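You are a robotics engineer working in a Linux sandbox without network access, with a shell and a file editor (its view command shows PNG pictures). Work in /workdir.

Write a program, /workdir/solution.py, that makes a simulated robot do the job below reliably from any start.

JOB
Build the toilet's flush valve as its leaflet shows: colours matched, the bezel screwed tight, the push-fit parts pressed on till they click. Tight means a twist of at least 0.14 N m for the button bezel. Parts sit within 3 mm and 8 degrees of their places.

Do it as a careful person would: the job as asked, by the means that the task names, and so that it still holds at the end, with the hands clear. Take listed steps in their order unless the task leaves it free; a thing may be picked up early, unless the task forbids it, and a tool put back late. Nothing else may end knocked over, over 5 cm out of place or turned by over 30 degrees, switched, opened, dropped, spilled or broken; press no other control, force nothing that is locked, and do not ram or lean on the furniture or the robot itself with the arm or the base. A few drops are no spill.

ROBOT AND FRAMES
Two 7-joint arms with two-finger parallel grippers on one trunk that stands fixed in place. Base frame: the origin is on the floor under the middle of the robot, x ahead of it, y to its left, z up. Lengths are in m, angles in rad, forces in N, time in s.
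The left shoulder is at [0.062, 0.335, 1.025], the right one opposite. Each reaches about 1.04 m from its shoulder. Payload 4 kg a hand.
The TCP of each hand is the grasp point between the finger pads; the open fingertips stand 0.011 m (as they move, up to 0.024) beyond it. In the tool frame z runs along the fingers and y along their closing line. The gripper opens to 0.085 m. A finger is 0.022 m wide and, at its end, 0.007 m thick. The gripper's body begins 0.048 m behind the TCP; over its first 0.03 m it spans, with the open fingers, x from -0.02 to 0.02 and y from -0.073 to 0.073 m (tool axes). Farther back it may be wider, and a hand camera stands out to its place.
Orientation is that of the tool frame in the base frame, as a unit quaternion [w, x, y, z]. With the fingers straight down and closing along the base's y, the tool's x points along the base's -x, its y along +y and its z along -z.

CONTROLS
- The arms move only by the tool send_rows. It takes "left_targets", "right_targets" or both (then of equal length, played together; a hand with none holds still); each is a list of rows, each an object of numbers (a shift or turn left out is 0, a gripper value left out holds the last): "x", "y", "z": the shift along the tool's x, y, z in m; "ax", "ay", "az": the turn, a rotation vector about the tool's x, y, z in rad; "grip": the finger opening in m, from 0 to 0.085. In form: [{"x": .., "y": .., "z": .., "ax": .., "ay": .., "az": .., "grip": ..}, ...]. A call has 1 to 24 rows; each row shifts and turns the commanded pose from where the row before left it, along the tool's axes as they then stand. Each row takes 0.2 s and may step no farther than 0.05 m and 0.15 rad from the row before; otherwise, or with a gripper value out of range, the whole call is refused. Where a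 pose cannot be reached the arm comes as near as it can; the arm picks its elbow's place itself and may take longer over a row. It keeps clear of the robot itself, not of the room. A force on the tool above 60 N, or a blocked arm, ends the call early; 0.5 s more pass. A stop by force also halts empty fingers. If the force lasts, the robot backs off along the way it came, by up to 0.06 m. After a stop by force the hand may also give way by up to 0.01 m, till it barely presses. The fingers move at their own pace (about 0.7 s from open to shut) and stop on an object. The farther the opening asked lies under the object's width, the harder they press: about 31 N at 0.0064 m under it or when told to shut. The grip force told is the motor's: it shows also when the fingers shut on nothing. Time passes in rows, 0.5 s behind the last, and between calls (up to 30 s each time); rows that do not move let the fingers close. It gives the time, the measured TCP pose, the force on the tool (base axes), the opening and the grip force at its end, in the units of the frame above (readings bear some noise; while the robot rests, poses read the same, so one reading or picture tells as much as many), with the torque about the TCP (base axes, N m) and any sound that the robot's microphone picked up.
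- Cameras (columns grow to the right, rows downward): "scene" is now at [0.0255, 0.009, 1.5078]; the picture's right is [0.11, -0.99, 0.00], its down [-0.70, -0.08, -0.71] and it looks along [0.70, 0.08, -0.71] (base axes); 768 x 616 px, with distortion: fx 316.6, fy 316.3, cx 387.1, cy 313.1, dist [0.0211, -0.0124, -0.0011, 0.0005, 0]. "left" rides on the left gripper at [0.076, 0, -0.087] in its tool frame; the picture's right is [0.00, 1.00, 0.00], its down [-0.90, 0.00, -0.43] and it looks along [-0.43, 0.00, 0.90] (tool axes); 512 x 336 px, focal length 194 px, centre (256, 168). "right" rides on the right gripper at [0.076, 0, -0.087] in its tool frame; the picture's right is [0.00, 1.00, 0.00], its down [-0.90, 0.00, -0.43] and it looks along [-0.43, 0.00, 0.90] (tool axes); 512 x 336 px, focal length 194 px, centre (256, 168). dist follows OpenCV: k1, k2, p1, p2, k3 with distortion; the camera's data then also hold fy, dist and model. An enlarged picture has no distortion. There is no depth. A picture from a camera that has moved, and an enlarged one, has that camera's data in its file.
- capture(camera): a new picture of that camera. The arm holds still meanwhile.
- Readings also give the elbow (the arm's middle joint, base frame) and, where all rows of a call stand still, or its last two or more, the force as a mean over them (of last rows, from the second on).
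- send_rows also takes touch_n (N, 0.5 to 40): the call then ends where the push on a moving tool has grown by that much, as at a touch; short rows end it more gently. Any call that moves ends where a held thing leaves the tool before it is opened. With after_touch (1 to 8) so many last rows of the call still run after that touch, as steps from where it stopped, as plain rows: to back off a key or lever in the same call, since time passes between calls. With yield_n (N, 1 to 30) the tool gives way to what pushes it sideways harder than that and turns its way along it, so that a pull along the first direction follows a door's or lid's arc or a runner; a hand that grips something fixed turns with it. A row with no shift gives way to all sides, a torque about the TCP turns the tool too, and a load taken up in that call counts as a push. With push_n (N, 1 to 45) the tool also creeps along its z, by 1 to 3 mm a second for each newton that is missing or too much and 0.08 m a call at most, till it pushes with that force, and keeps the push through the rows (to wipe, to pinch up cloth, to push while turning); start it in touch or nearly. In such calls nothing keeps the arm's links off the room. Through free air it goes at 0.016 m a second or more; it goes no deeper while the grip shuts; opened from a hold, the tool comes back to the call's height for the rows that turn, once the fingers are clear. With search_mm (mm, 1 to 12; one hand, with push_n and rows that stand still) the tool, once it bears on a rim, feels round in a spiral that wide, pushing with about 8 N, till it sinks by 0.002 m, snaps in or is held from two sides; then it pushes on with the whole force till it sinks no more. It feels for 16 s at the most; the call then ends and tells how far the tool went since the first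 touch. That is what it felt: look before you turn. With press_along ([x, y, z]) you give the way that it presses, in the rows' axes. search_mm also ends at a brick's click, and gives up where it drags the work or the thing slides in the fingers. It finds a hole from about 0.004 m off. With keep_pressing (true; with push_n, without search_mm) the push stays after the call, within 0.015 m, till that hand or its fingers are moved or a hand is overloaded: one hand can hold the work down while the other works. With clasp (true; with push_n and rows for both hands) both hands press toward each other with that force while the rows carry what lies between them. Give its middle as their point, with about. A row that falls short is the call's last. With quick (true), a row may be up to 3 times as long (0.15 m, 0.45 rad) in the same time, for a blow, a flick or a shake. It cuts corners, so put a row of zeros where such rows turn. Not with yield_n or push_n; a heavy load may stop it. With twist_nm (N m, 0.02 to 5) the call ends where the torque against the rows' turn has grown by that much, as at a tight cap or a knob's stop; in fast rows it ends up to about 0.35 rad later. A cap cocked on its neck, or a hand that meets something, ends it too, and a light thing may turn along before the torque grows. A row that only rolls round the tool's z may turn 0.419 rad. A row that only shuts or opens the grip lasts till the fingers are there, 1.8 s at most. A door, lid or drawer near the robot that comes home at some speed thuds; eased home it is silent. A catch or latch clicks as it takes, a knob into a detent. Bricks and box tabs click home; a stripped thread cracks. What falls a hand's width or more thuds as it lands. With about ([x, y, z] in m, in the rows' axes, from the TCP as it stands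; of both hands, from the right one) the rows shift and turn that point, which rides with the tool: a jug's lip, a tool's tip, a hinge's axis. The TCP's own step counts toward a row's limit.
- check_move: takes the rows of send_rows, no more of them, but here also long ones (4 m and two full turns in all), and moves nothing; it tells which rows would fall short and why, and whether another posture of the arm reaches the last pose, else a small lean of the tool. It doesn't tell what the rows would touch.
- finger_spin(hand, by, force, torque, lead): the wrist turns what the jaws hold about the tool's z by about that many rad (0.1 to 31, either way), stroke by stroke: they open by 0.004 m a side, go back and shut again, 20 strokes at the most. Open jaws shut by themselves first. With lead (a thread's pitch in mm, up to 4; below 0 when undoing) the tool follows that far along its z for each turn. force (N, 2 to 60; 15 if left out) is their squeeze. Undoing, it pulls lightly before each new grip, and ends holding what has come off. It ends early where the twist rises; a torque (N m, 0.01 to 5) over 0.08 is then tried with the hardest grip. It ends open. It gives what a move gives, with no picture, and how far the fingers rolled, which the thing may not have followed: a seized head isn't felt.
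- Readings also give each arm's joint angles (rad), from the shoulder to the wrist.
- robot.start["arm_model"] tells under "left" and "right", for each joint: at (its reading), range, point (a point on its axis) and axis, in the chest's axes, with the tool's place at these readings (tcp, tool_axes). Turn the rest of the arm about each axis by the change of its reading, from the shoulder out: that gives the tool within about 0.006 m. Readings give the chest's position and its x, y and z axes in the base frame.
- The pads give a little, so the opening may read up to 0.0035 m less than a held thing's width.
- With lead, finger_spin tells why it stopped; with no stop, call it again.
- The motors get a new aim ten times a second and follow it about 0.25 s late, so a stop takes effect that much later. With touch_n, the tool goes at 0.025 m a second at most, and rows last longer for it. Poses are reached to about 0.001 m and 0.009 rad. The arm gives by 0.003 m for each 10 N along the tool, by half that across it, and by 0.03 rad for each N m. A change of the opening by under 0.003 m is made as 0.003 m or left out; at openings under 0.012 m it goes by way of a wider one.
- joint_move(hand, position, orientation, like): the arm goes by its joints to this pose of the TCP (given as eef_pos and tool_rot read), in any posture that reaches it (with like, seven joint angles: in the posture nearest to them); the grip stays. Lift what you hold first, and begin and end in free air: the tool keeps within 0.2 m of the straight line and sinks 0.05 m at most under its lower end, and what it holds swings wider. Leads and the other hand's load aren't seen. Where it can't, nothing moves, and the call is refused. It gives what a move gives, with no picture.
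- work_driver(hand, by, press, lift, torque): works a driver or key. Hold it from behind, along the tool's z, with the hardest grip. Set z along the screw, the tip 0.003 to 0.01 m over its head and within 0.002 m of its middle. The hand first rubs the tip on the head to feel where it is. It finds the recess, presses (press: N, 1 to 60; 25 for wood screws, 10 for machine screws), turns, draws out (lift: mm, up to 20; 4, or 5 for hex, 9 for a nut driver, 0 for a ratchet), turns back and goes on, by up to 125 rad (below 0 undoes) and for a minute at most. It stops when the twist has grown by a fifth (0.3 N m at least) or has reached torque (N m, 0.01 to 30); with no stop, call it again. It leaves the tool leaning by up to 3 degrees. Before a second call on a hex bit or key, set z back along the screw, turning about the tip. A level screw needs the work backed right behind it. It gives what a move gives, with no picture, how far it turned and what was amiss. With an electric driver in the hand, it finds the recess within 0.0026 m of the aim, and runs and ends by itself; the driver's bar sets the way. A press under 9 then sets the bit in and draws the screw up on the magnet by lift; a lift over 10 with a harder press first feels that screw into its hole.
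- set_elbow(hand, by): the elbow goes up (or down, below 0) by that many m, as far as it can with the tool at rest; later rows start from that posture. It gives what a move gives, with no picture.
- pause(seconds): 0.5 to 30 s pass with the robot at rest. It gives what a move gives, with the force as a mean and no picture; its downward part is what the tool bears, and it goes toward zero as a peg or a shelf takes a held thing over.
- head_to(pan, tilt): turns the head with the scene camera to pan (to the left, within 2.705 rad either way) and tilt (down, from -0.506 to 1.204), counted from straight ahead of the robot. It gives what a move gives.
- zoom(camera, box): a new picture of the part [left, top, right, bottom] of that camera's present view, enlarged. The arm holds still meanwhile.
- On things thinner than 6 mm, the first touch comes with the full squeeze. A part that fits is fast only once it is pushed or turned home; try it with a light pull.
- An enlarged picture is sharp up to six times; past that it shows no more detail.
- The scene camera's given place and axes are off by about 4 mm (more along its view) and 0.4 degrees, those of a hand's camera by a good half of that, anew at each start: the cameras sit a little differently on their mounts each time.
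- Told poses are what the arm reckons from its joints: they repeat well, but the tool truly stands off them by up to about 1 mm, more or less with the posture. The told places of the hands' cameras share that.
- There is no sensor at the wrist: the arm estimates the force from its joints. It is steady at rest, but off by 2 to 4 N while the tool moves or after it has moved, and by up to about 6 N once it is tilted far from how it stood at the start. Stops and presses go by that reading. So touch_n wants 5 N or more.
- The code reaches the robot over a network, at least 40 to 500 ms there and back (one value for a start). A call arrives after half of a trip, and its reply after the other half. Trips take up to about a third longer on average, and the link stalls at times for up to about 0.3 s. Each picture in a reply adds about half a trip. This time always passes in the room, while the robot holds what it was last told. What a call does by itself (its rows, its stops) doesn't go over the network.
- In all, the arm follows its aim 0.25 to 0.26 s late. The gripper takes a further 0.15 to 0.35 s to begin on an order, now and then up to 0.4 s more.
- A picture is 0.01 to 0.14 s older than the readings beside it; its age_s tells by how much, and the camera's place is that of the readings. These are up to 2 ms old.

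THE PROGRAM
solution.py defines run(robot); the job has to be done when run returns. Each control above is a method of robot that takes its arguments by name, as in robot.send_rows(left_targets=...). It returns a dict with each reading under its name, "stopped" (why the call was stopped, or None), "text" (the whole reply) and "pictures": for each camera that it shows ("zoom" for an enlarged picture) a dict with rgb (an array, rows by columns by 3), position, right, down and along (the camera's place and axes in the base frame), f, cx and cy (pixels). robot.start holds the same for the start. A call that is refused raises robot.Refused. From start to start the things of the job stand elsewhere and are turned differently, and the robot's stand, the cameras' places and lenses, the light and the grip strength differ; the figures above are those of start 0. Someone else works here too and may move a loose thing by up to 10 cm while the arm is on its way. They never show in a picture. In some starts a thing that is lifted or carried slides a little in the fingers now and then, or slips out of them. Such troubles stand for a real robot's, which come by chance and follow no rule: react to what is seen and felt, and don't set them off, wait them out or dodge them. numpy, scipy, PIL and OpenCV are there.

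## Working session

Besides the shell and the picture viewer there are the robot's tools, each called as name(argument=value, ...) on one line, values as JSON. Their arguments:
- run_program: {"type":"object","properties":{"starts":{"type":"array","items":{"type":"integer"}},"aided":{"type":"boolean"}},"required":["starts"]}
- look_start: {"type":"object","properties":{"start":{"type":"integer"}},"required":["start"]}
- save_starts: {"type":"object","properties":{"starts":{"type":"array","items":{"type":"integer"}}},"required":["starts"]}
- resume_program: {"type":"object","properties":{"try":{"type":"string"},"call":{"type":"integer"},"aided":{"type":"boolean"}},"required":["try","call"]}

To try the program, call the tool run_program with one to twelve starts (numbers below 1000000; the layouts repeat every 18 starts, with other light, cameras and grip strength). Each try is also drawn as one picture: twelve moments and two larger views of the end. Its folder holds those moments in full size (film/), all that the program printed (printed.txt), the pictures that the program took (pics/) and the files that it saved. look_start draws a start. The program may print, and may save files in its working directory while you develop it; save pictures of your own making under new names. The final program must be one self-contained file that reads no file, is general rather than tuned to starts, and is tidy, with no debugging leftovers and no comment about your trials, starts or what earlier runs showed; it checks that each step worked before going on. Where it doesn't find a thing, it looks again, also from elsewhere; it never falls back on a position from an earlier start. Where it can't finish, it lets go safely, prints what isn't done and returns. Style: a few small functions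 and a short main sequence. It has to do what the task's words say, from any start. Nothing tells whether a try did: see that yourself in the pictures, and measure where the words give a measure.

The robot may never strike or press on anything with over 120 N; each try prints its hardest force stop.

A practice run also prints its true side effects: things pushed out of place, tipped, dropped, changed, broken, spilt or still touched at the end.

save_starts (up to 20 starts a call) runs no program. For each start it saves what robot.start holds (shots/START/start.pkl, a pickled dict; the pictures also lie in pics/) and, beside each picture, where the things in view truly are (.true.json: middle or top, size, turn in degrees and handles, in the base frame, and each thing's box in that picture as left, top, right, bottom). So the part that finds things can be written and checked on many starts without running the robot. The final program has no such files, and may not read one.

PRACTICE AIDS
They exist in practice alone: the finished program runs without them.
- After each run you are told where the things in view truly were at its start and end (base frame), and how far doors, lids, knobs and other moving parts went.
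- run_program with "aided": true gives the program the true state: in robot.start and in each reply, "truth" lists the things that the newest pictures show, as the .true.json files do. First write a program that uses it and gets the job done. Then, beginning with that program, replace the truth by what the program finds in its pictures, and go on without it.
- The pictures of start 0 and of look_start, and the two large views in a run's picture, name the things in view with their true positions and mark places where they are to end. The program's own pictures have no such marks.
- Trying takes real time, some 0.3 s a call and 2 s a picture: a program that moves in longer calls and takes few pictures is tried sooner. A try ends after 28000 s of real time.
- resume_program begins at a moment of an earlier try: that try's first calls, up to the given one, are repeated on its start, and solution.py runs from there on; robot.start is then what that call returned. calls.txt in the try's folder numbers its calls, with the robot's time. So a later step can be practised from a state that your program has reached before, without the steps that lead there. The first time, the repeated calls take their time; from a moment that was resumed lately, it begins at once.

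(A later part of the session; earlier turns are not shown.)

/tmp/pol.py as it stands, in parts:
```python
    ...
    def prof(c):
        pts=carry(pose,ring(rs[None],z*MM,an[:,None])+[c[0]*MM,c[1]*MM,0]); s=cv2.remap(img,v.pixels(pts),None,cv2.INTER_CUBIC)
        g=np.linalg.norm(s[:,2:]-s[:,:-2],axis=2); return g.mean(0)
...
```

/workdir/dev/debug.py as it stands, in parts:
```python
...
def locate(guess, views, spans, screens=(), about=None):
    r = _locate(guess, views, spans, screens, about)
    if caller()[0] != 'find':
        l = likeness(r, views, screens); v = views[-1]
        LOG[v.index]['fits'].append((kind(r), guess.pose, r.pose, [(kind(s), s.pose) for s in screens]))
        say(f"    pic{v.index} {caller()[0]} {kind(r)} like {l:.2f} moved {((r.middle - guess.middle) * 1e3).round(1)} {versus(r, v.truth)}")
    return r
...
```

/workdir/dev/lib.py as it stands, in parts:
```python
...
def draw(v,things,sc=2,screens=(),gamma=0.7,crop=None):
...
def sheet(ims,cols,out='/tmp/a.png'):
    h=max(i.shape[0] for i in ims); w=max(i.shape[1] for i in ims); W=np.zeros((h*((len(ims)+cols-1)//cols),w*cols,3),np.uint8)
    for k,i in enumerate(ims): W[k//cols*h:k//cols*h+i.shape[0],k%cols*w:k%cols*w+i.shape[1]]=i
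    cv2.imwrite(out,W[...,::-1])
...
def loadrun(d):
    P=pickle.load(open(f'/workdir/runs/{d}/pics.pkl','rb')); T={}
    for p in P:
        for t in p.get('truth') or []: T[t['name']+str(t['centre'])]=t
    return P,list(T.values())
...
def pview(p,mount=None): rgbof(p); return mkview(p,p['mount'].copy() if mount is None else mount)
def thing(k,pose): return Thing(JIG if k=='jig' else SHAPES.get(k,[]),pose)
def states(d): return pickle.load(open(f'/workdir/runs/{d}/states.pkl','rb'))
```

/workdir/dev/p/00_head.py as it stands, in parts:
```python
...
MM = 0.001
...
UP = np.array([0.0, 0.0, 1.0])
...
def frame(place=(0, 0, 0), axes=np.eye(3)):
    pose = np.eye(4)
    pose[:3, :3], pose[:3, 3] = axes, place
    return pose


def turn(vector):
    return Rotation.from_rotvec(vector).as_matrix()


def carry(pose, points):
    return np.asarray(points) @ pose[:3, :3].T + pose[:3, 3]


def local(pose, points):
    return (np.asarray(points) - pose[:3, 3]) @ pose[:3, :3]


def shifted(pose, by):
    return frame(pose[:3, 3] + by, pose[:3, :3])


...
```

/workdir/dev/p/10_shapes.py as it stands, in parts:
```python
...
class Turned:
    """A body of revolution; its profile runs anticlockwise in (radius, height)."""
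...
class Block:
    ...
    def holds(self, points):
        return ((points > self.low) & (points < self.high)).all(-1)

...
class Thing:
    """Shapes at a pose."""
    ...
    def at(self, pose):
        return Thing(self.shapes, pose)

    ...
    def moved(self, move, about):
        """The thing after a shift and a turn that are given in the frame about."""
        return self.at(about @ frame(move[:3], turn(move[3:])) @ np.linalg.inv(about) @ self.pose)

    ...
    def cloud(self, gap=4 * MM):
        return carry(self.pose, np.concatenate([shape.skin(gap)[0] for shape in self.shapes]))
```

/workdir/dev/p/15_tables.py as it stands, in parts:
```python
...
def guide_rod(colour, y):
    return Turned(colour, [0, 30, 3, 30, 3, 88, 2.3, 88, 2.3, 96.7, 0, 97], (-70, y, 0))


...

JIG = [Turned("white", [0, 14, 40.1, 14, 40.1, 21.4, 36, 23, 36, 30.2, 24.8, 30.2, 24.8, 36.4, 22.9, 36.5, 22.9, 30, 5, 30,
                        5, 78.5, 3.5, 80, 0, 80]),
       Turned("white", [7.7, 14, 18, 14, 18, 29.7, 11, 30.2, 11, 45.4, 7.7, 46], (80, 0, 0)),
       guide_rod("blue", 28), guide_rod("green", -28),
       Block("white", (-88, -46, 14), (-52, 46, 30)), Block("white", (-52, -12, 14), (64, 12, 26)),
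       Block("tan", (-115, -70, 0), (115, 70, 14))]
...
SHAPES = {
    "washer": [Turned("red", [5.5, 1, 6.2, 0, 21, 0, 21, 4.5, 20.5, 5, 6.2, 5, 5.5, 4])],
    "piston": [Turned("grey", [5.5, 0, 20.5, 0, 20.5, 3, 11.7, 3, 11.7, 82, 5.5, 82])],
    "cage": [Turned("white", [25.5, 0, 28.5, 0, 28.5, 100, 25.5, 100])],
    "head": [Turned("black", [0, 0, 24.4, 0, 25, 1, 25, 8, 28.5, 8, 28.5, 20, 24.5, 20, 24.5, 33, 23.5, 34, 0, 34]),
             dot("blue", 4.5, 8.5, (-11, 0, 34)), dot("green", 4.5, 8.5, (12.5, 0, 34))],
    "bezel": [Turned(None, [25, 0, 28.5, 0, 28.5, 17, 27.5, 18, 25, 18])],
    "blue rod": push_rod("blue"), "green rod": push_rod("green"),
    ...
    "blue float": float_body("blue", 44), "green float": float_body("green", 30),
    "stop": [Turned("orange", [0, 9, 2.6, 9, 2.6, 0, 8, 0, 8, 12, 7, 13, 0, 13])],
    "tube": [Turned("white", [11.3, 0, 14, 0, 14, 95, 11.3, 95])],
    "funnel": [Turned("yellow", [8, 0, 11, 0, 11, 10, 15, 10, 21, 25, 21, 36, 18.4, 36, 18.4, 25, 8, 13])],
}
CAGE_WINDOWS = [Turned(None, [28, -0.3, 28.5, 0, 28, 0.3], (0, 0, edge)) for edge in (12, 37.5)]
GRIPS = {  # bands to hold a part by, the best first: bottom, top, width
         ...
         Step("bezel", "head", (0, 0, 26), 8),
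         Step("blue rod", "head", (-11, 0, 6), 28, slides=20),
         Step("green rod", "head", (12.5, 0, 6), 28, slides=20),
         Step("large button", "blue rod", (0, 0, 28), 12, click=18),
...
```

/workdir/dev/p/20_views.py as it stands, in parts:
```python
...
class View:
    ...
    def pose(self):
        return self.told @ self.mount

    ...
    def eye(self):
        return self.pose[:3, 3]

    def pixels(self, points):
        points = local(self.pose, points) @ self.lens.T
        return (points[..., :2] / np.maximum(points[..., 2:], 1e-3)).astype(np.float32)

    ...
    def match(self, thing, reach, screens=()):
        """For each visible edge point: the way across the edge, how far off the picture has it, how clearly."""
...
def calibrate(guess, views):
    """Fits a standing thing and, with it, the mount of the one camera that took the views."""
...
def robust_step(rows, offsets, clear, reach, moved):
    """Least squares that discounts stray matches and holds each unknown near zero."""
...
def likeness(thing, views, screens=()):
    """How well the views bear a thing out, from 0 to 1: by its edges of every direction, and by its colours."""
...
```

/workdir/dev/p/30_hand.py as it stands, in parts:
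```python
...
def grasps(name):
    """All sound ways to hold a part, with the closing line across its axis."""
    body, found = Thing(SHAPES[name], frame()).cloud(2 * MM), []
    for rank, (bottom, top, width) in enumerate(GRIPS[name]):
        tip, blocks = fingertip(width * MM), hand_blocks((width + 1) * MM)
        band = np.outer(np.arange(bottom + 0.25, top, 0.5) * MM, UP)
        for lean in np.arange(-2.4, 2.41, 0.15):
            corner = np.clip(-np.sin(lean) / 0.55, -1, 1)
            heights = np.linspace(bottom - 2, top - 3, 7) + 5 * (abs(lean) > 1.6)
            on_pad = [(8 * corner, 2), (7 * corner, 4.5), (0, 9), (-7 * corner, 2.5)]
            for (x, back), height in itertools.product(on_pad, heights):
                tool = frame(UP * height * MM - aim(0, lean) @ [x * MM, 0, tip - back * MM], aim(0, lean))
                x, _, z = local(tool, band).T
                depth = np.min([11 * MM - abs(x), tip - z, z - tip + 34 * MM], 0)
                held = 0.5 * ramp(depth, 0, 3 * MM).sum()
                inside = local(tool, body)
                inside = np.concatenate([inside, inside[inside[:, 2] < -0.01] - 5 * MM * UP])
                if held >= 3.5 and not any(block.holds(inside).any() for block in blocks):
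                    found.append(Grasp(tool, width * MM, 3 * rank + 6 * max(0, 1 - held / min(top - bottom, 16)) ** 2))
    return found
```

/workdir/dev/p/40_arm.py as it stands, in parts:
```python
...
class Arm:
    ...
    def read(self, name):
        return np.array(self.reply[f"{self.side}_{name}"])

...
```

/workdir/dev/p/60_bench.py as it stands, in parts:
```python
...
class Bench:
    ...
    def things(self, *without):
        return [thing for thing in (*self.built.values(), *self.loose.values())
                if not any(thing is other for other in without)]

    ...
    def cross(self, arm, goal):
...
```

```bash
cd /workdir && cat > /tmp/m.py <<'E'
# model check: for each part, multi-view fit, then overlays
exec(open('/workdir/dev/lib.py').read())
def groups(runs):
    G={}
    for d in runs:
        P,T=loadrun(d)
        for p in P[24:]:
            if p['fits']: k,g,r,scr=p['fits'][0]; G.setdefault((d,p['tag']),[k,g,[],[thing(*s) for s in scr]])[2].append(pview(p))
    return G
RUNS=['025_start8','025_start14']
def fitted(names):
    for (d,tag),(k,g,vs,scr) in groups(RUNS).items():
        if k in names:
            t=thing(k,g); t=locate(t,vs,[3,3,3,0,0,8*(k in('head','jig'))],scr); yield d,k,t,vs,scr
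if __name__=='__main__':
    ims=[]
    for d,k,t,vs,scr in fitted(sys.argv[1].split(',')):
        print(d,k,'z',round(t.pose[2,3]*1e3-828,1),[round(likeness(t,[v],scr),2) for v in vs])
        if d==RUNS[int(sys.argv[2])]:
            for v in vs[:2]:
                px=v.pixels(t.cloud()); sc=min(480/np.ptp(px,axis=0).max(),5); ims.append(draw(v,[t],sc,scr,crop=(500,500)))
    sheet(ims,4)
E
OMP_NUM_THREADS=1 python /tmp/m.py head,bezel,tube,funnel,stop 0
```

```text
025_start8 head z 3.5 [np.float64(0.58), np.float64(0.62), np.float64(0.54)]
025_start8 bezel z 4.2 [np.float64(0.64), np.float64(0.62), np.float64(0.62)]
025_start8 tube z 2.9 [np.float64(0.34), np.float64(0.33), np.float64(0.36)]
025_start8 stop z 3.3 [np.float64(0.66), np.float64(0.64), np.float64(0.62)]
025_start8 stop z 2.9 [np.float64(0.73), np.float64(0.63), np.float64(0.58)]
025_start8 funnel z 3.1 [np.float64(0.82), np.float64(0.81), np.float64(0.83)]
025_start14 head z 5.5 [np.float64(0.57), np.float64(0.25), np.float64(0.5)]
025_start14 bezel z 5.5 [np.float64(0.56), np.float64(0.24), np.float64(0.63)]
025_start14 tube z 4.2 [np.float64(0.39), np.float64(0.27), np.float64(0.35)]
025_start14 stop z 0.5 [np.float64(0.63), np.float64(0.56), np.float64(0.53)]
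025_start14 stop z 0.7 [np.float64(0.59), np.float64(0.51), np.float64(0.43)]
025_start14 funnel z 4.7 [np.float64(0.77), np.float64(0.69), np.float64(0.28)]
```

View /tmp/a.png

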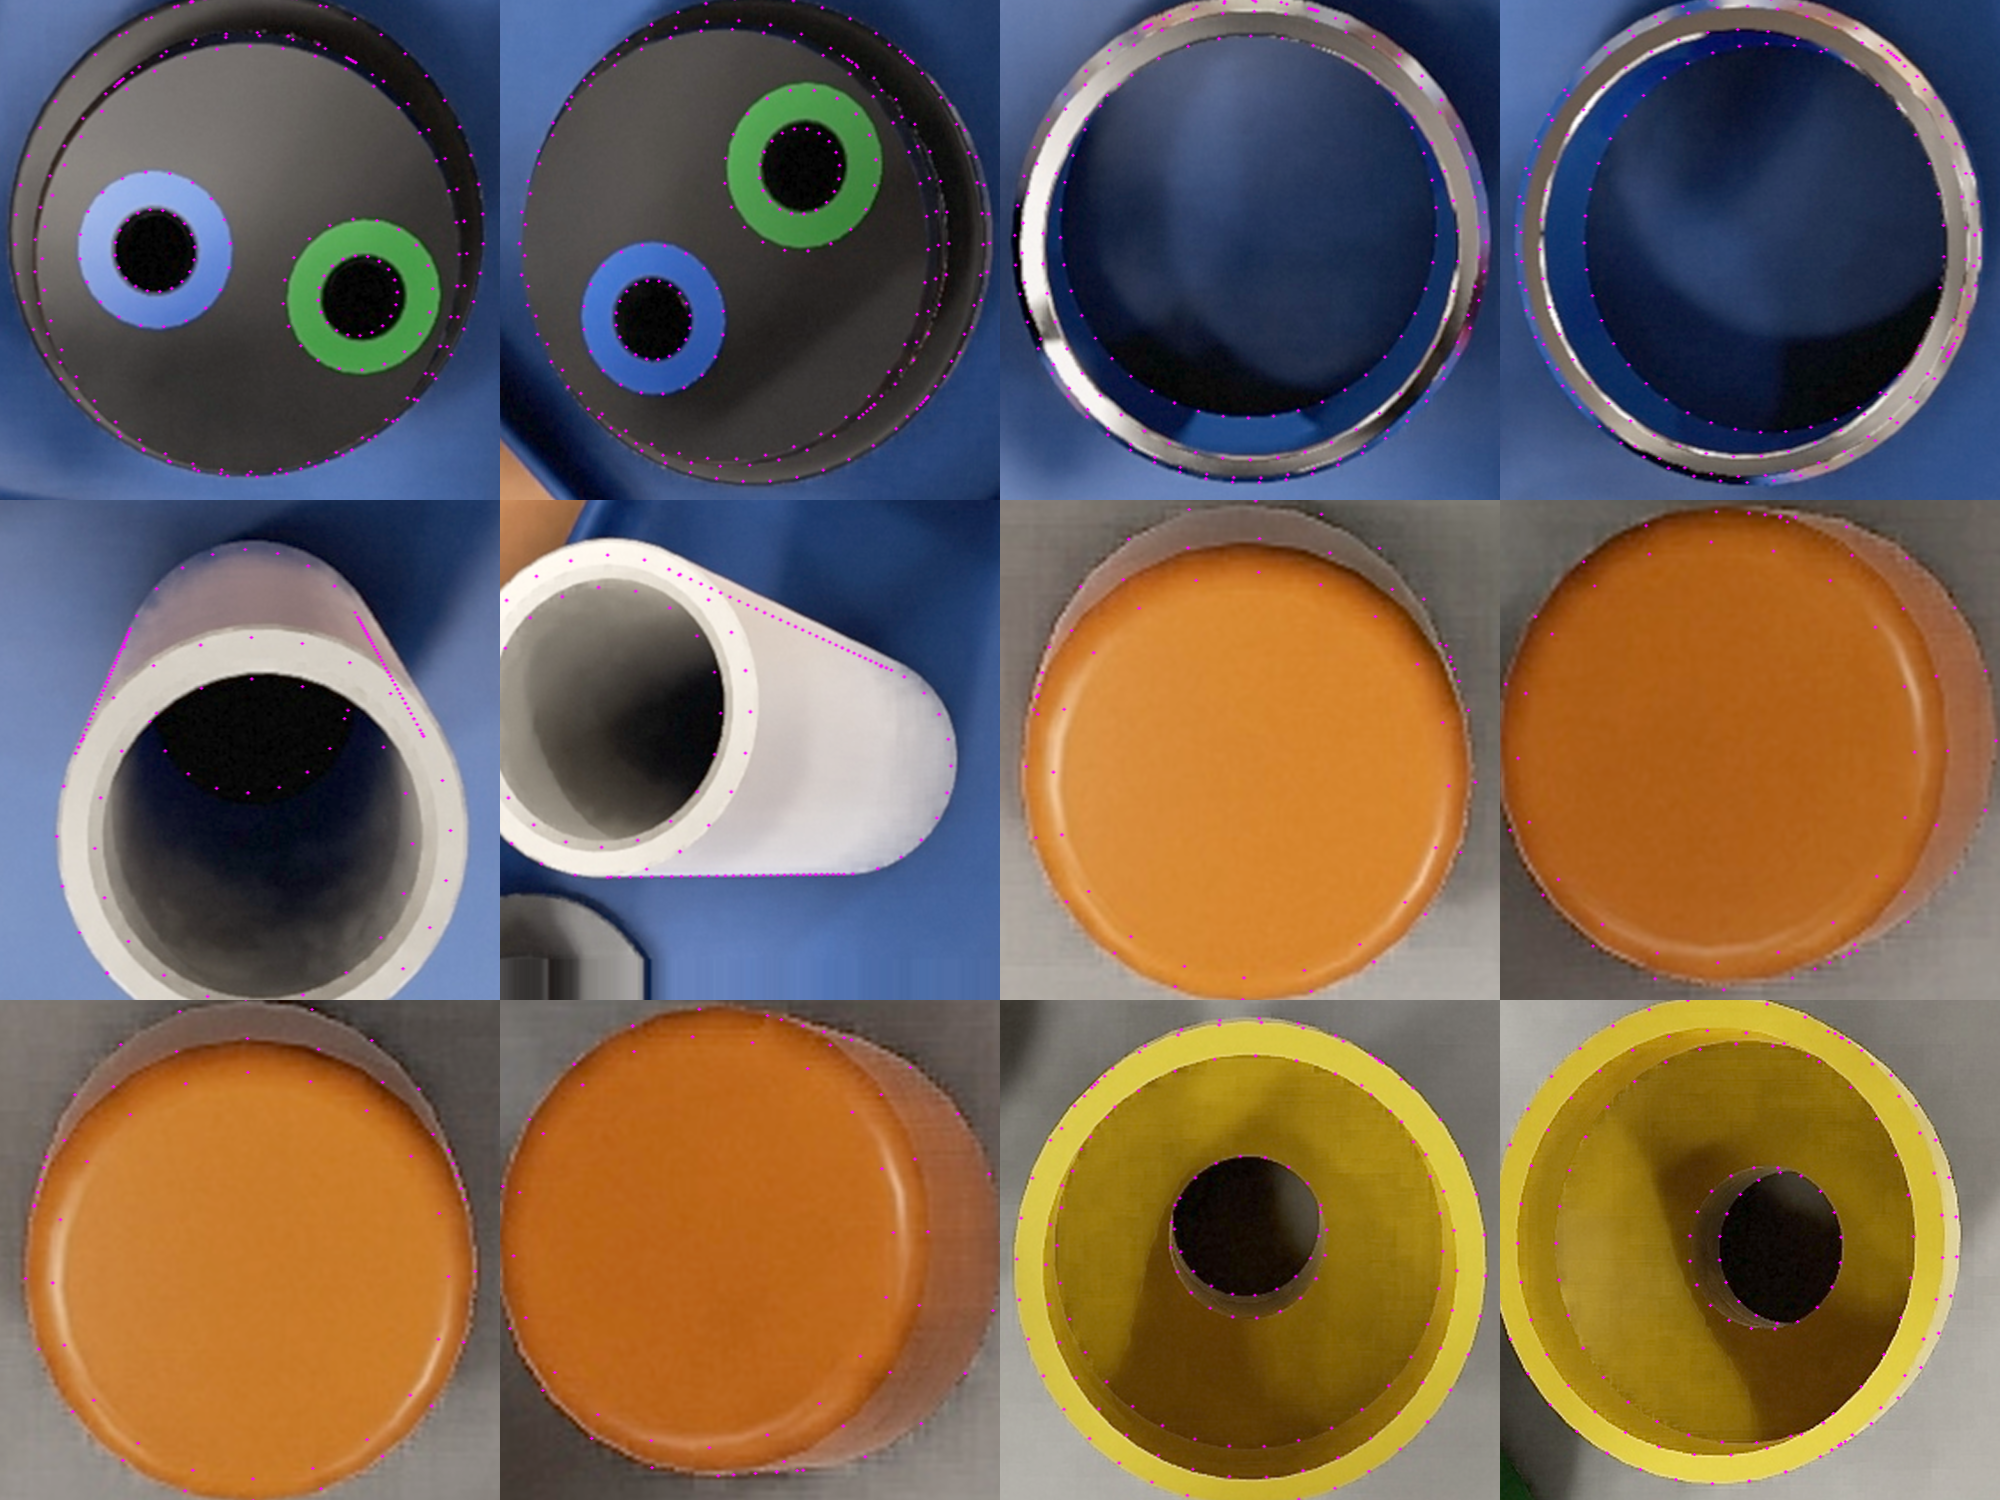

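```bash
cd /workdir && cat > /tmp/m2.py <<'E'
__name__='x'
exec(open('/tmp/m.py').read())
INIT={
 'cage':[[25.4,1.5,26.6,0,29.1,0,29.1,100,26.6,100,25.4,98.5]],
 'tube':[[11.4,1.2,12.4,0,14.6,0,14.6,95,12.4,95,11.4,93.8]],
 'piston':[[5.7,0,20.8,0,20.8,3,12,3,12,81,11.1,82,5.7,82]],
 'washer':[[5.7,1,6.5,0,21.4,0,21.4,4.4,20.8,5,6.5,5,5.7,4]],
 'bezel':[[25,0,29,0,29,16.8,27.8,18,25.5,18,25,17.4]],
}
def refit(name,G):
    shapes=SHAPES.get(name,JIG); prof=[s.start/MM for s in shapes if isinstance(s,Turned)]
    for i,p in enumerate(INIT.get(name,[])): prof[i]=np.reshape(p,(-1,2)).astype(float)
    p0=[p.copy() for p in prof]; off=np.cumsum([0]+[p.size for p in prof]); obs=[]
    mk=lambda:[Turned(s.colour,p.ravel(),s.at/MM) for s,p in zip(shapes,prof)]+list(shapes[len(prof):])
    for (d,tag),(k,g,vs,scr) in G.items():
        if k==name:
            t=locate(Thing(mk(),g),vs,[3,3,2,0,0,8*(k in('head','jig'))],scr); z=min([.8280,.8320,.8408],key=lambda z:abs(z-t.pose[2,3]))
            if abs(z-t.pose[2,3])<2.5*MM: t=t.at(shifted(t.pose,UP*(z-t.pose[2,3])))
            obs+=[[locate(t,[v],[2,2,0,0,0,3*(k in('head','jig'))],scr).pose,v,scr] for v in vs]
    n=off[-1]; before=np.mean([likeness(locate(Thing(shapes,p),[v],[2,2,0,0,0,0],scr),[v],scr) for p,v,scr in obs]); cnt=np.zeros(n//2); cs=np.zeros(n//2)
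    for reach in .7,.6,.5,.4,.3,.3,.25:
        sh=mk(); R=[]; cnt[:]=0; cs[:]=0
        for j,(pose,v,scr) in enumerate(obs):
            P,A,O,C=v.match(Thing(sh,pose),reach*MM,scr); r=np.zeros((len(P),n+2*len(obs))); r[:,n+2*j:n+2*j+2]=A[:,:2]*2*MM
            for si,s in enumerate(sh[:len(prof)]):
                L=local(pose,P)-s.at; a=A@pose[:3,:3]; rad=np.hypot(L[:,0],L[:,1]); ar=(a[:,:2]*L[:,:2]).sum(1)/rad; m_=len(s.start)
                for ci,(st,run) in enumerate(zip(s.start,s.run)):
                    dd=np.c_[rad,L[:,2]]-st; t=dd@run/(run@run); m=(t>-1e-4)&(t<.999)&(np.abs(dd[:,0]*run[1]-dd[:,1]*run[0])<1e-9)
                    for cj,w in (ci,1-t),((ci+1)%m_,t):
                        r[m,off[si]+2*cj]+=(ar*w)[m]*.4*MM; r[m,off[si]+2*cj+1]+=(a[:,2]*w)[m]*.03*MM
                    mc=m&(t<1e-4); cnt[off[si]//2+ci]+=mc.sum(); cs[off[si]//2+ci]+=C[mc].sum()
            R.append((r,O,C))
        sl=np.tile([.4,.03],n//2); cur=np.concatenate([(p-q).ravel() for p,q in zip(prof,p0)])
        st=robust_step(*map(np.concatenate,zip(*R)),reach*MM,np.r_[cur/sl,np.zeros(2*len(obs))])
        for si,p in enumerate(prof): p+=(st[:n]*sl)[off[si]:off[si+1]].reshape(-1,2)
        for j,o in enumerate(obs): o[0]=shifted(o[0],np.r_[st[n+2*j:n+2*j+2]*2*MM,0])
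    after=np.mean([likeness(Thing(mk(),p),[v],scr) for p,v,scr in obs]); print(name,len(obs),round(before,2),'->',round(after,2))
    for si,(p,q) in enumerate(zip(prof,p0)): print('   ',' '.join(f"({a:.2f},{b:.1f}|{a-a0:+.2f} n{cnt[off[si]//2+i]:.0f} c{cs[off[si]//2+i]/(cnt[off[si]//2+i]+1e-9):.1f})" for i,((a,b),(a0,b0)) in enumerate(zip(p,q)) if a0>0))
G=groups(RUNS)
for name in (sys.argv[1].split(',') if len(sys.argv)>1 else [*SHAPES,'jig']): refit(name,G)
E
OMP_NUM_THREADS=1 python /tmp/m2.py
```

```text
washer 6 0.57 -> 0.79
    (5.75,1.0|+0.05 n70 c0.6) (6.50,-0.0|-0.00 n0 c0.0) (21.53,0.0|+0.13 n76 c0.9) (21.65,4.4|+0.25 n228 c0.7) (20.77,5.0|-0.03 n222 c0.6) (6.43,5.0|-0.07 n120 c1.0) (5.60,4.0|-0.10 n120 c0.9)
piston 6 0.49 -> 0.71
    (5.75,0.0|+0.05 n15 c0.6) (20.93,0.0|+0.13 n82 c0.6) (21.02,3.0|+0.22 n162 c0.7) (12.05,3.0|+0.05 n54 c0.4) (12.07,81.0|+0.07 n126 c0.8) (11.02,82.0|-0.08 n120 c0.6) (5.59,82.0|-0.11 n120 c0.8)
cage 6 0.44 -> 0.69
    (25.23,1.5|-0.17 n166 c0.6) (26.60,0.0|+0.00 n0 c0.0) (29.16,0.0|+0.06 n81 c0.7) (29.10,100.0|-0.00 n312 c0.8) (26.47,100.0|-0.13 n282 c0.6) (25.53,98.5|+0.13 n270 c0.7)
head 6 0.6 -> 0.57
    (24.40,0.0|+0.00 n0 c0.0) (25.00,1.0|+0.00 n0 c0.0) (25.00,8.0|+0.00 n0 c0.0) (28.40,8.0|-0.10 n72 c0.6) (28.54,20.0|+0.04 n253 c0.8) (24.40,20.0|-0.10 n77 c0.6) (24.51,33.0|+0.01 n258 c0.4) (23.69,34.0|+0.19 n252 c0.6)
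    (4.50,-0.0|-0.00 n0 c0.0) (8.50,0.0|+0.00 n0 c0.0) (8.64,0.0|+0.14 n120 c0.6) (4.56,0.0|+0.06 n120 c0.5)
    (4.50,0.0|-0.00 n0 c0.0) (8.50,0.0|+0.00 n0 c0.0) (8.51,0.0|+0.01 n120 c0.2) (4.21,0.0|-0.29 n120 c0.3)
bezel 6 0.59 -> 0.77
    (25.05,0.0|+0.05 n191 c0.6) (29.06,0.0|+0.06 n75 c0.5) (29.05,16.8|+0.05 n312 c0.8) (27.53,18.0|-0.27 n294 c0.8) (25.33,18.0|-0.17 n270 c0.6) (24.81,17.4|-0.19 n264 c0.8)
blue rod 6 0.71 -> 0.71
    (2.00,0.0|+0.00 n0 c0.0) (2.88,0.8|+0.08 n54 c0.8) (2.68,28.0|-0.12 n0 c0.0) (5.99,28.0|-0.01 n54 c0.7) (5.98,38.8|-0.02 n120 c0.9) (4.79,40.0|-0.01 n120 c0.7)
green rod 6 0.74 -> 0.74
    (2.00,0.0|+0.00 n0 c0.0) (2.89,0.8|+0.09 n52 c0.7) (2.71,28.0|-0.09 n0 c0.0) (5.98,28.0|-0.02 n54 c0.7) (5.98,38.8|-0.02 n120 c0.9) (4.81,40.0|+0.01 n120 c0.7)
large button 6 0.79 -> 0.65
    (6.30,12.0|+0.00 n0 c0.0) (6.30,0.0|+0.00 n0 c0.0) (12.54,0.0|+0.04 n60 c0.8) (12.45,19.0|-0.05 n132 c0.7) (11.37,20.0|-0.13 n120 c0.8)
    (5.60,-0.0|+0.00 n0 c0.0) (5.65,0.0|+0.05 n120 c0.8)
small button 6 0.76 -> 0.63
    (6.30,12.0|+0.00 n0 c0.0) (6.30,0.0|+0.00 n0 c0.0) (9.09,0.0|+0.09 n59 c0.8) (8.92,19.0|-0.08 n120 c0.7) (7.90,20.0|-0.10 n120 c0.8)
    (4.10,0.0|+0.00 n0 c0.0) (4.10,0.0|+0.00 n0 c0.0)
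blue float 6 0.75 -> 0.75
    (3.78,1.2|-0.02 n12 c0.0) (5.00,-0.0|+0.00 n0 c0.0) (16.00,0.0|+0.00 n0 c0.0) (18.05,2.0|+0.05 n72 c0.8) (18.04,42.0|+0.04 n192 c0.7) (16.01,44.0|+0.01 n168 c0.6) (5.07,44.0|+0.07 n120 c0.8) (3.82,42.8|+0.02 n120 c1.0)
green float 6 0.73 -> 0.74
    (3.82,1.2|+0.02 n24 c0.1) (5.00,-0.0|-0.00 n0 c0.0) (16.00,0.0|+0.00 n0 c0.0) (18.03,2.0|+0.03 n74 c0.7) (18.05,28.0|+0.05 n192 c0.8) (16.03,30.0|+0.03 n168 c0.6) (5.08,30.0|+0.08 n120 c0.8) (3.82,28.8|+0.02 n120 c1.0)
stop 12 0.62 -> 0.51
    (2.60,9.0|+0.00 n0 c0.0) (2.60,0.0|+0.00 n0 c0.0) (8.00,0.0|-0.00 n120 c0.8) (7.95,12.0|-0.05 n240 c0.8) (7.34,13.0|+0.34 n240 c0.5)
tube 6 0.43 -> 0.74
    (11.33,1.2|-0.07 n20 c0.2) (12.40,0.0|+0.00 n0 c0.0) (14.65,0.0|+0.05 n68 c0.7) (14.59,95.0|-0.01 n156 c0.7) (12.37,95.0|-0.03 n132 c0.7) (11.32,93.8|-0.08 n120 c0.8)
funnel 6 0.75 -> 0.76
    (7.94,-0.0|-0.06 n66 c0.6) (11.00,0.0|+0.00 n0 c0.0) (11.00,10.0|+0.00 n0 c0.0) (15.00,10.0|+0.00 n0 c0.0) (21.07,25.0|+0.07 n77 c0.6) (21.01,36.0|+0.01 n222 c0.7) (18.42,36.0|+0.02 n198 c0.8) (18.48,25.0|+0.08 n142 c0.7) (7.97,13.0|-0.03 n120 c0.8)
jig 6 0.62 -> 0.66
    (40.23,14.0|+0.13 n0 c0.0) (40.38,21.4|+0.28 n348 c0.9) (35.98,23.0|-0.02 n86 c0.6) (36.10,30.2|+0.10 n384 c0.6) (24.96,30.2|+0.16 n92 c0.6) (24.98,36.4|+0.18 n264 c0.7) (22.76,36.5|-0.14 n231 c0.9) (23.27,30.0|+0.37 n140 c0.5) (5.13,30.0|+0.13 n67 c0.5) (5.10,78.5|+0.10 n120 c0.5) (3.01,80.0|-0.49 n120 c0.5)
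    (7.70,14.0|+0.00 n0 c0.0) (18.06,14.0|+0.06 n0 c0.0) (18.07,29.7|+0.07 n175 c0.8) (10.87,30.2|-0.13 n62 c0.5) (11.03,45.4|+0.03 n120 c0.6) (7.62,46.0|-0.08 n120 c0.8)
    (2.76,30.0|-0.24 n0 c0.0) (2.95,88.0|-0.05 n87 c0.6) (2.69,88.0|+0.39 n77 c0.5) (2.14,96.7|-0.16 n120 c0.6)
    (2.69,30.0|-0.31 n0 c0.0) (2.95,88.0|-0.05 n89 c0.6) (2.28,88.0|-0.02 n75 c0.4) (2.15,96.7|-0.15 n120 c0.7)
```

```bash
cd /workdir && python - <<'E'
import re
f='dev/p/15_tables.py'; s=open(f).read()
def sub(a,b):
    global s; assert a in s,a; s=s.replace(a,b)
sub('[5.5, 1, 6.2, 0, 21, 0, 21, 4.5, 20.5, 5, 6.2, 5, 5.5, 4]','[5.7, 1, 6.5, 0, 21.5, 0, 21.6, 4.4, 20.8, 5, 6.4, 5, 5.6, 4]')
sub('[5.5, 0, 20.5, 0, 20.5, 3, 11.7, 3, 11.7, 82, 5.5, 82]','[5.7, 0, 21, 0, 21, 3, 12.05, 3, 12.05, 81, 11, 82, 5.6, 82]')
sub('[25.5, 0, 28.5, 0, 28.5, 100, 25.5, 100]','[25.3, 1.5, 26.5, 0, 29.1, 0, 29.1, 100, 26.5, 100, 25.5, 98.5]')
sub('[25, 0, 28.5, 0, 28.5, 17, 27.5, 18, 25, 18]','[25, 0, 29.05, 0, 29.05, 16.8, 27.55, 18, 25.35, 18, 24.8, 17.4]')
sub('[11.3, 0, 14, 0, 14, 95, 11.3, 95]','[11.3, 1.2, 12.4, 0, 14.6, 0, 14.6, 95, 12.4, 95, 11.3, 93.8]')
sub('''[0, 14, 40.1, 14, 40.1, 21.4, 36, 23, 36, 30.2, 24.8, 30.2, 24.8, 36.4, 22.9, 36.5, 22.9, 30, 5, 30,
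                        5, 78.5, 3.5, 80, 0, 80]''','''[0, 14, 40.3, 14, 40.3, 21.4, 36, 23, 36.1, 30.2, 25, 30.2, 25, 36.4, 22.8, 36.5, 23.1, 30,
                        5.1, 30, 5.1, 78.5, 3, 80, 0, 80]''')
sub('[0, 30, 3, 30, 3, 88, 2.3, 88, 2.3, 96.7, 0, 97]','[0, 30, 2.8, 30, 2.85, 88, 2.3, 88, 2.2, 96.7, 0, 97]')
sub('8, 12, 7, 13, 0, 13]','8, 12, 7.3, 13, 0, 13]')
sub('[28, -0.3, 28.5, 0, 28, 0.3]','[28.6, -0.3, 29.1, 0, 28.6, 0.3]')
open(f,'w').write(s)
f='dev/p/30_hand.py'; s=open(f).read(); sub('(width + 1) * MM','(width + 2) * MM'); open(f,'w').write(s)
E
cat > /tmp/m3.py <<'E'
__name__='x'
exec(open('/tmp/m.py').read())
for d,k,t,vs,scr in fitted(['head']):
  for v in vs:
    t=locate(t,[v],[2,2,0,0,0,4]); body=locate(Thing(t.shapes[:1],t.pose),[v],[1,1,0,0,0,0]); o=[]
    for s in t.shapes[1:]:
        x=locate(Thing([s],t.pose),[v],[2,2,0,0,0,0]); o.append(local(body.pose,carry(x.pose,s.at))[:2]*1e3)
    print(d,np.round(o,2).ravel(),round(np.linalg.norm(o[0]-o[1]),2))
# why do some views disagree?
for d,k,t,vs,scr in fitted(['head','bezel','funnel','tube','jig','blue float','cage']):
    t=t.at(shifted(t.pose,UP*(min([.828,.832],key=lambda z:abs(z-t.pose[2,3]))-t.pose[2,3])))
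    print(d,k,[str(((locate(t,[v],[3,3,0,0,0,0],scr).middle-t.middle)[:2]*1e3).round(1)) for v in vs])
E
OMP_NUM_THREADS=1 python /tmp/m3.py
```

```text
025_start8 [-10.78  -0.03  13.37  -0.11] 24.15
025_start8 [-10.82  -0.03  13.3   -0.02] 24.12
025_start8 [-10.63   0.08  13.51   0.17] 24.14
025_start14 [-10.67  -0.11  13.2   -0.05] 23.88
025_start14 [-10.66   0.11  13.19   0.11] 23.85
025_start14 [-10.55  -0.01  13.32   0.05] 23.87
025_start8 cage ['[-0.   0.1]', '[-0.  -0.2]', '[-0.  0.]']
025_start8 head ['[0.1 0.1]', '[-0.  -0.1]', '[-0.3  0.3]']
025_start8 bezel ['[0.1 0. ]', '[-0.2 -0.1]', '[-0.1  0.1]']
025_start8 tube ['[0.1 0. ]', '[-0.2 -0.1]', '[-0.3  0.1]']
025_start8 jig ['[ 0.2 -0.1]', '[-0.4  0.1]', '[-0.4  0.3]']
025_start8 blue float ['[0.1 0.1]', '[-0.2 -0.4]', '[-0.3  0.2]']
025_start8 funnel ['[0.1 0.2]', '[-0.1 -0.3]', '[-0.2  0.1]']
025_start14 head ['[-0.3 -0.1]', '[-0.9  1.1]', '[0.7 0.3]']
025_start14 cage ['[ 0.4 -1. ]', '[0.1 0.2]', '[ 1.6 -0.9]']
025_start14 bezel ['[-0.5 -0.1]', '[-1.2  1.3]', '[ 0.4 -0.2]']
025_start14 tube ['[-0.2 -1.3]', '[0.1 0.1]', '[ 1.4 -1.2]']
025_start14 jig ['[-0.   0.1]', '[-0.4 -0.2]', '[-0.2 -0.1]']
025_start14 funnel ['[-0.1 -0. ]', '[0.3 0.2]', '[-0.4 -0.4]']
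025_start14 blue float ['[-0.1  0.1]', '[0.3 0.1]', '[-0.4 -0.3]']
```

```bash
cd /workdir && sed -i 's/dot("blue", 4.5, 8.5, (-11, 0, 34)), dot("green", 4.5, 8.5, (12.5, 0, 34))/dot("blue", 4.5, 8.55, (-10.7, 0, 34)), dot("green", 4.5, 8.55, (13.3, 0, 34))/; s/(-11, 0, 6)/(-10.7, 0, 6)/; s/(12.5, 0, 6)/(13.3, 0, 6)/' dev/p/15_tables.py && cat > /tmp/c.py <<'E'
__name__='x'
exec(open('/tmp/m.py').read())
def show(m): return (m[:3,3]*1e3).round(1),Rotation.from_matrix(m[:3,:3]).as_rotvec(degrees=True).round(2)
def bundle(obs,things,mount):
    n=6+4*len(things); x=np.zeros(n); slack=np.r_[[.004]*3,[.006]*3,np.tile([.003,.003,.003,.02],len(things))]; m0=mount.copy(); cur=list(things)
    for reach in 1.5,1.2,1,.7,.5,.5,.4,.4:
        R=[]
        for k,v,scr in obs:
            v.mount=mount; t=cur[k]; pts,ac,off,cl=v.match(t,reach*MM,scr); ax=v.pose[:3,:3]; r=np.zeros((len(pts),n))
            r[:,:3]=-ac@ax; r[:,3:6]=-np.cross(pts-v.eye,ac)@ax; r[:,6+4*k:9+4*k]=ac; r[:,9+4*k]=np.cross(pts-t.middle,ac)[:,2]; R.append((r*slack,off,cl))
        x+=slack*robust_step(*map(np.concatenate,zip(*R)),reach*MM,x/slack); mount[:]=m0@frame(x[:3],turn(x[3:6]))
        cur=[t.moved(np.r_[x[6+4*k:9+4*k],0,0,x[9+4*k]],frame(t.middle)) for k,t in enumerate(things)]
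    return cur
for d in RUNS:
  P,T=loadrun(d); S=states(d); s0=S[min(k for k in S if k!='unknown')]; jig=thing(*s0['built']['jig'])
  for side in 'left','right':
    m=s0['mounts'][side=='right'].copy(); print(d,side,'run',*show(m)); things=[]; obs=[]; tags=[]
    for p in P[24:]:
        if p['hand']==side:
            k,g,r,scr=p['fits'][0]
            if p['tag'] not in tags: tags.append(p['tag']); things.append(thing(k,g))
            obs.append((len(tags)-1,pview(p),[thing(*s) for s in scr]))
    far=[pview(p) for p in P[:24] if p['hand']==side]
    obs+=[(k,v,[]) for k,t in enumerate(things) for v in far if v.holds(t.cloud()).mean()>0.9]
    cur=bundle(obs,things,m); print('   all',*show(m),np.array([t.pose[2,3]*1e3-828 for t in cur]).round(1))
    own=[v for v in far if v.holds(jig.cloud()).mean()>0.7 or v.lens[0,0]>400]; near=[pview(p) for p in P[24:] if p['hand']==side and p['tag']=='jig']
    for name,vs in ('far',own),('+top',own+near[:1]),('+3',own+near):
        m=np.eye(4)
        for v in vs: v.mount=m
        j=calibrate(jig,vs); print('   ',name,len(vs),*show(m),(j.pose[:3,3]*1e3).round(1))
E
OMP_NUM_THREADS=1 python /tmp/c.py
```

```text
025_start8 left run [-1.5 -0.6 -3.1] [-0.03 -0.29  0.1 ]
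   all [-1.4 -0.7 -2.2] [ 0.02 -0.29  0.11] [ 3.7  3.5  3.1  4.2  3.6 13.4 -0.6]
    far 10 [-1.3 -0.7 -3.2] [-0.05 -0.31  0.09] [631.6 126.3 828.2]
    +top 11 [-1.6 -0.7 -2. ] [ 0.03 -0.26  0.1 ] [632.1 126.1 827.3]
    +3 13 [-1.5 -0.8 -2. ] [ 0.02 -0.27  0.09] [632.1 126.2 827.2]
025_start8 right run [0.1 0.5 3.8] [-0.06 -0.    0.02]
   all [0.1 0.9 4. ] [-0.02  0.   -0.01] [-0.3  3.1  3.1  3.9  3.5  3.4  3.5  3.8  4. ]
    far 6 [-0.1  0.6  3.8] [-0.04  0.02  0.01] [632.3 127.  827.2]
    +top 6 [-0.1  0.6  3.8] [-0.04  0.02  0.01] [632.3 127.  827.2]
    +3 6 [-0.1  0.6  3.8] [-0.04  0.02  0.01] [632.3 127.  827.2]
025_start14 left run [ 2.  -1.4 -2.4] [ 0.09 -0.19  0.21]
   all [ 0.6 -2.6 -2.2] [-0.05 -0.07  0.3 ] [ 3.6  4.1  2.2  4.8 13.1  3.9]
    far 7 [ 2.  -1.6 -2.1] [ 0.08 -0.18  0.18] [679.  -80.9 827. ]
    +top 7 [ 2.  -1.6 -2.1] [ 0.08 -0.18  0.18] [679.  -80.9 827. ]
    +3 7 [ 2.  -1.6 -2.1] [ 0.08 -0.18  0.18] [679.  -80.9 827. ]
025_start14 right run [0.  2.4 1. ] [ 0.13  0.12 -0.13]
   all [0.9 1.5 3. ] [ 0.12 -0.06 -0.17] [-0.7 -0.5 -0.5  3.7  3.7  4.1  2.6  2.8  4.7  3.8]
    far 9 [-0.   2.5  1.3] [ 0.16  0.12 -0.14] [678.3 -80.1 828.7]
    +top 10 [0.3 2.5 2.3] [ 0.23  0.07 -0.16] [678.7 -79.9 828.1]
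    +3 12 [0.1 2.3 2.3] [ 0.19  0.09 -0.14] [678.7 -79.9 827.9]
```

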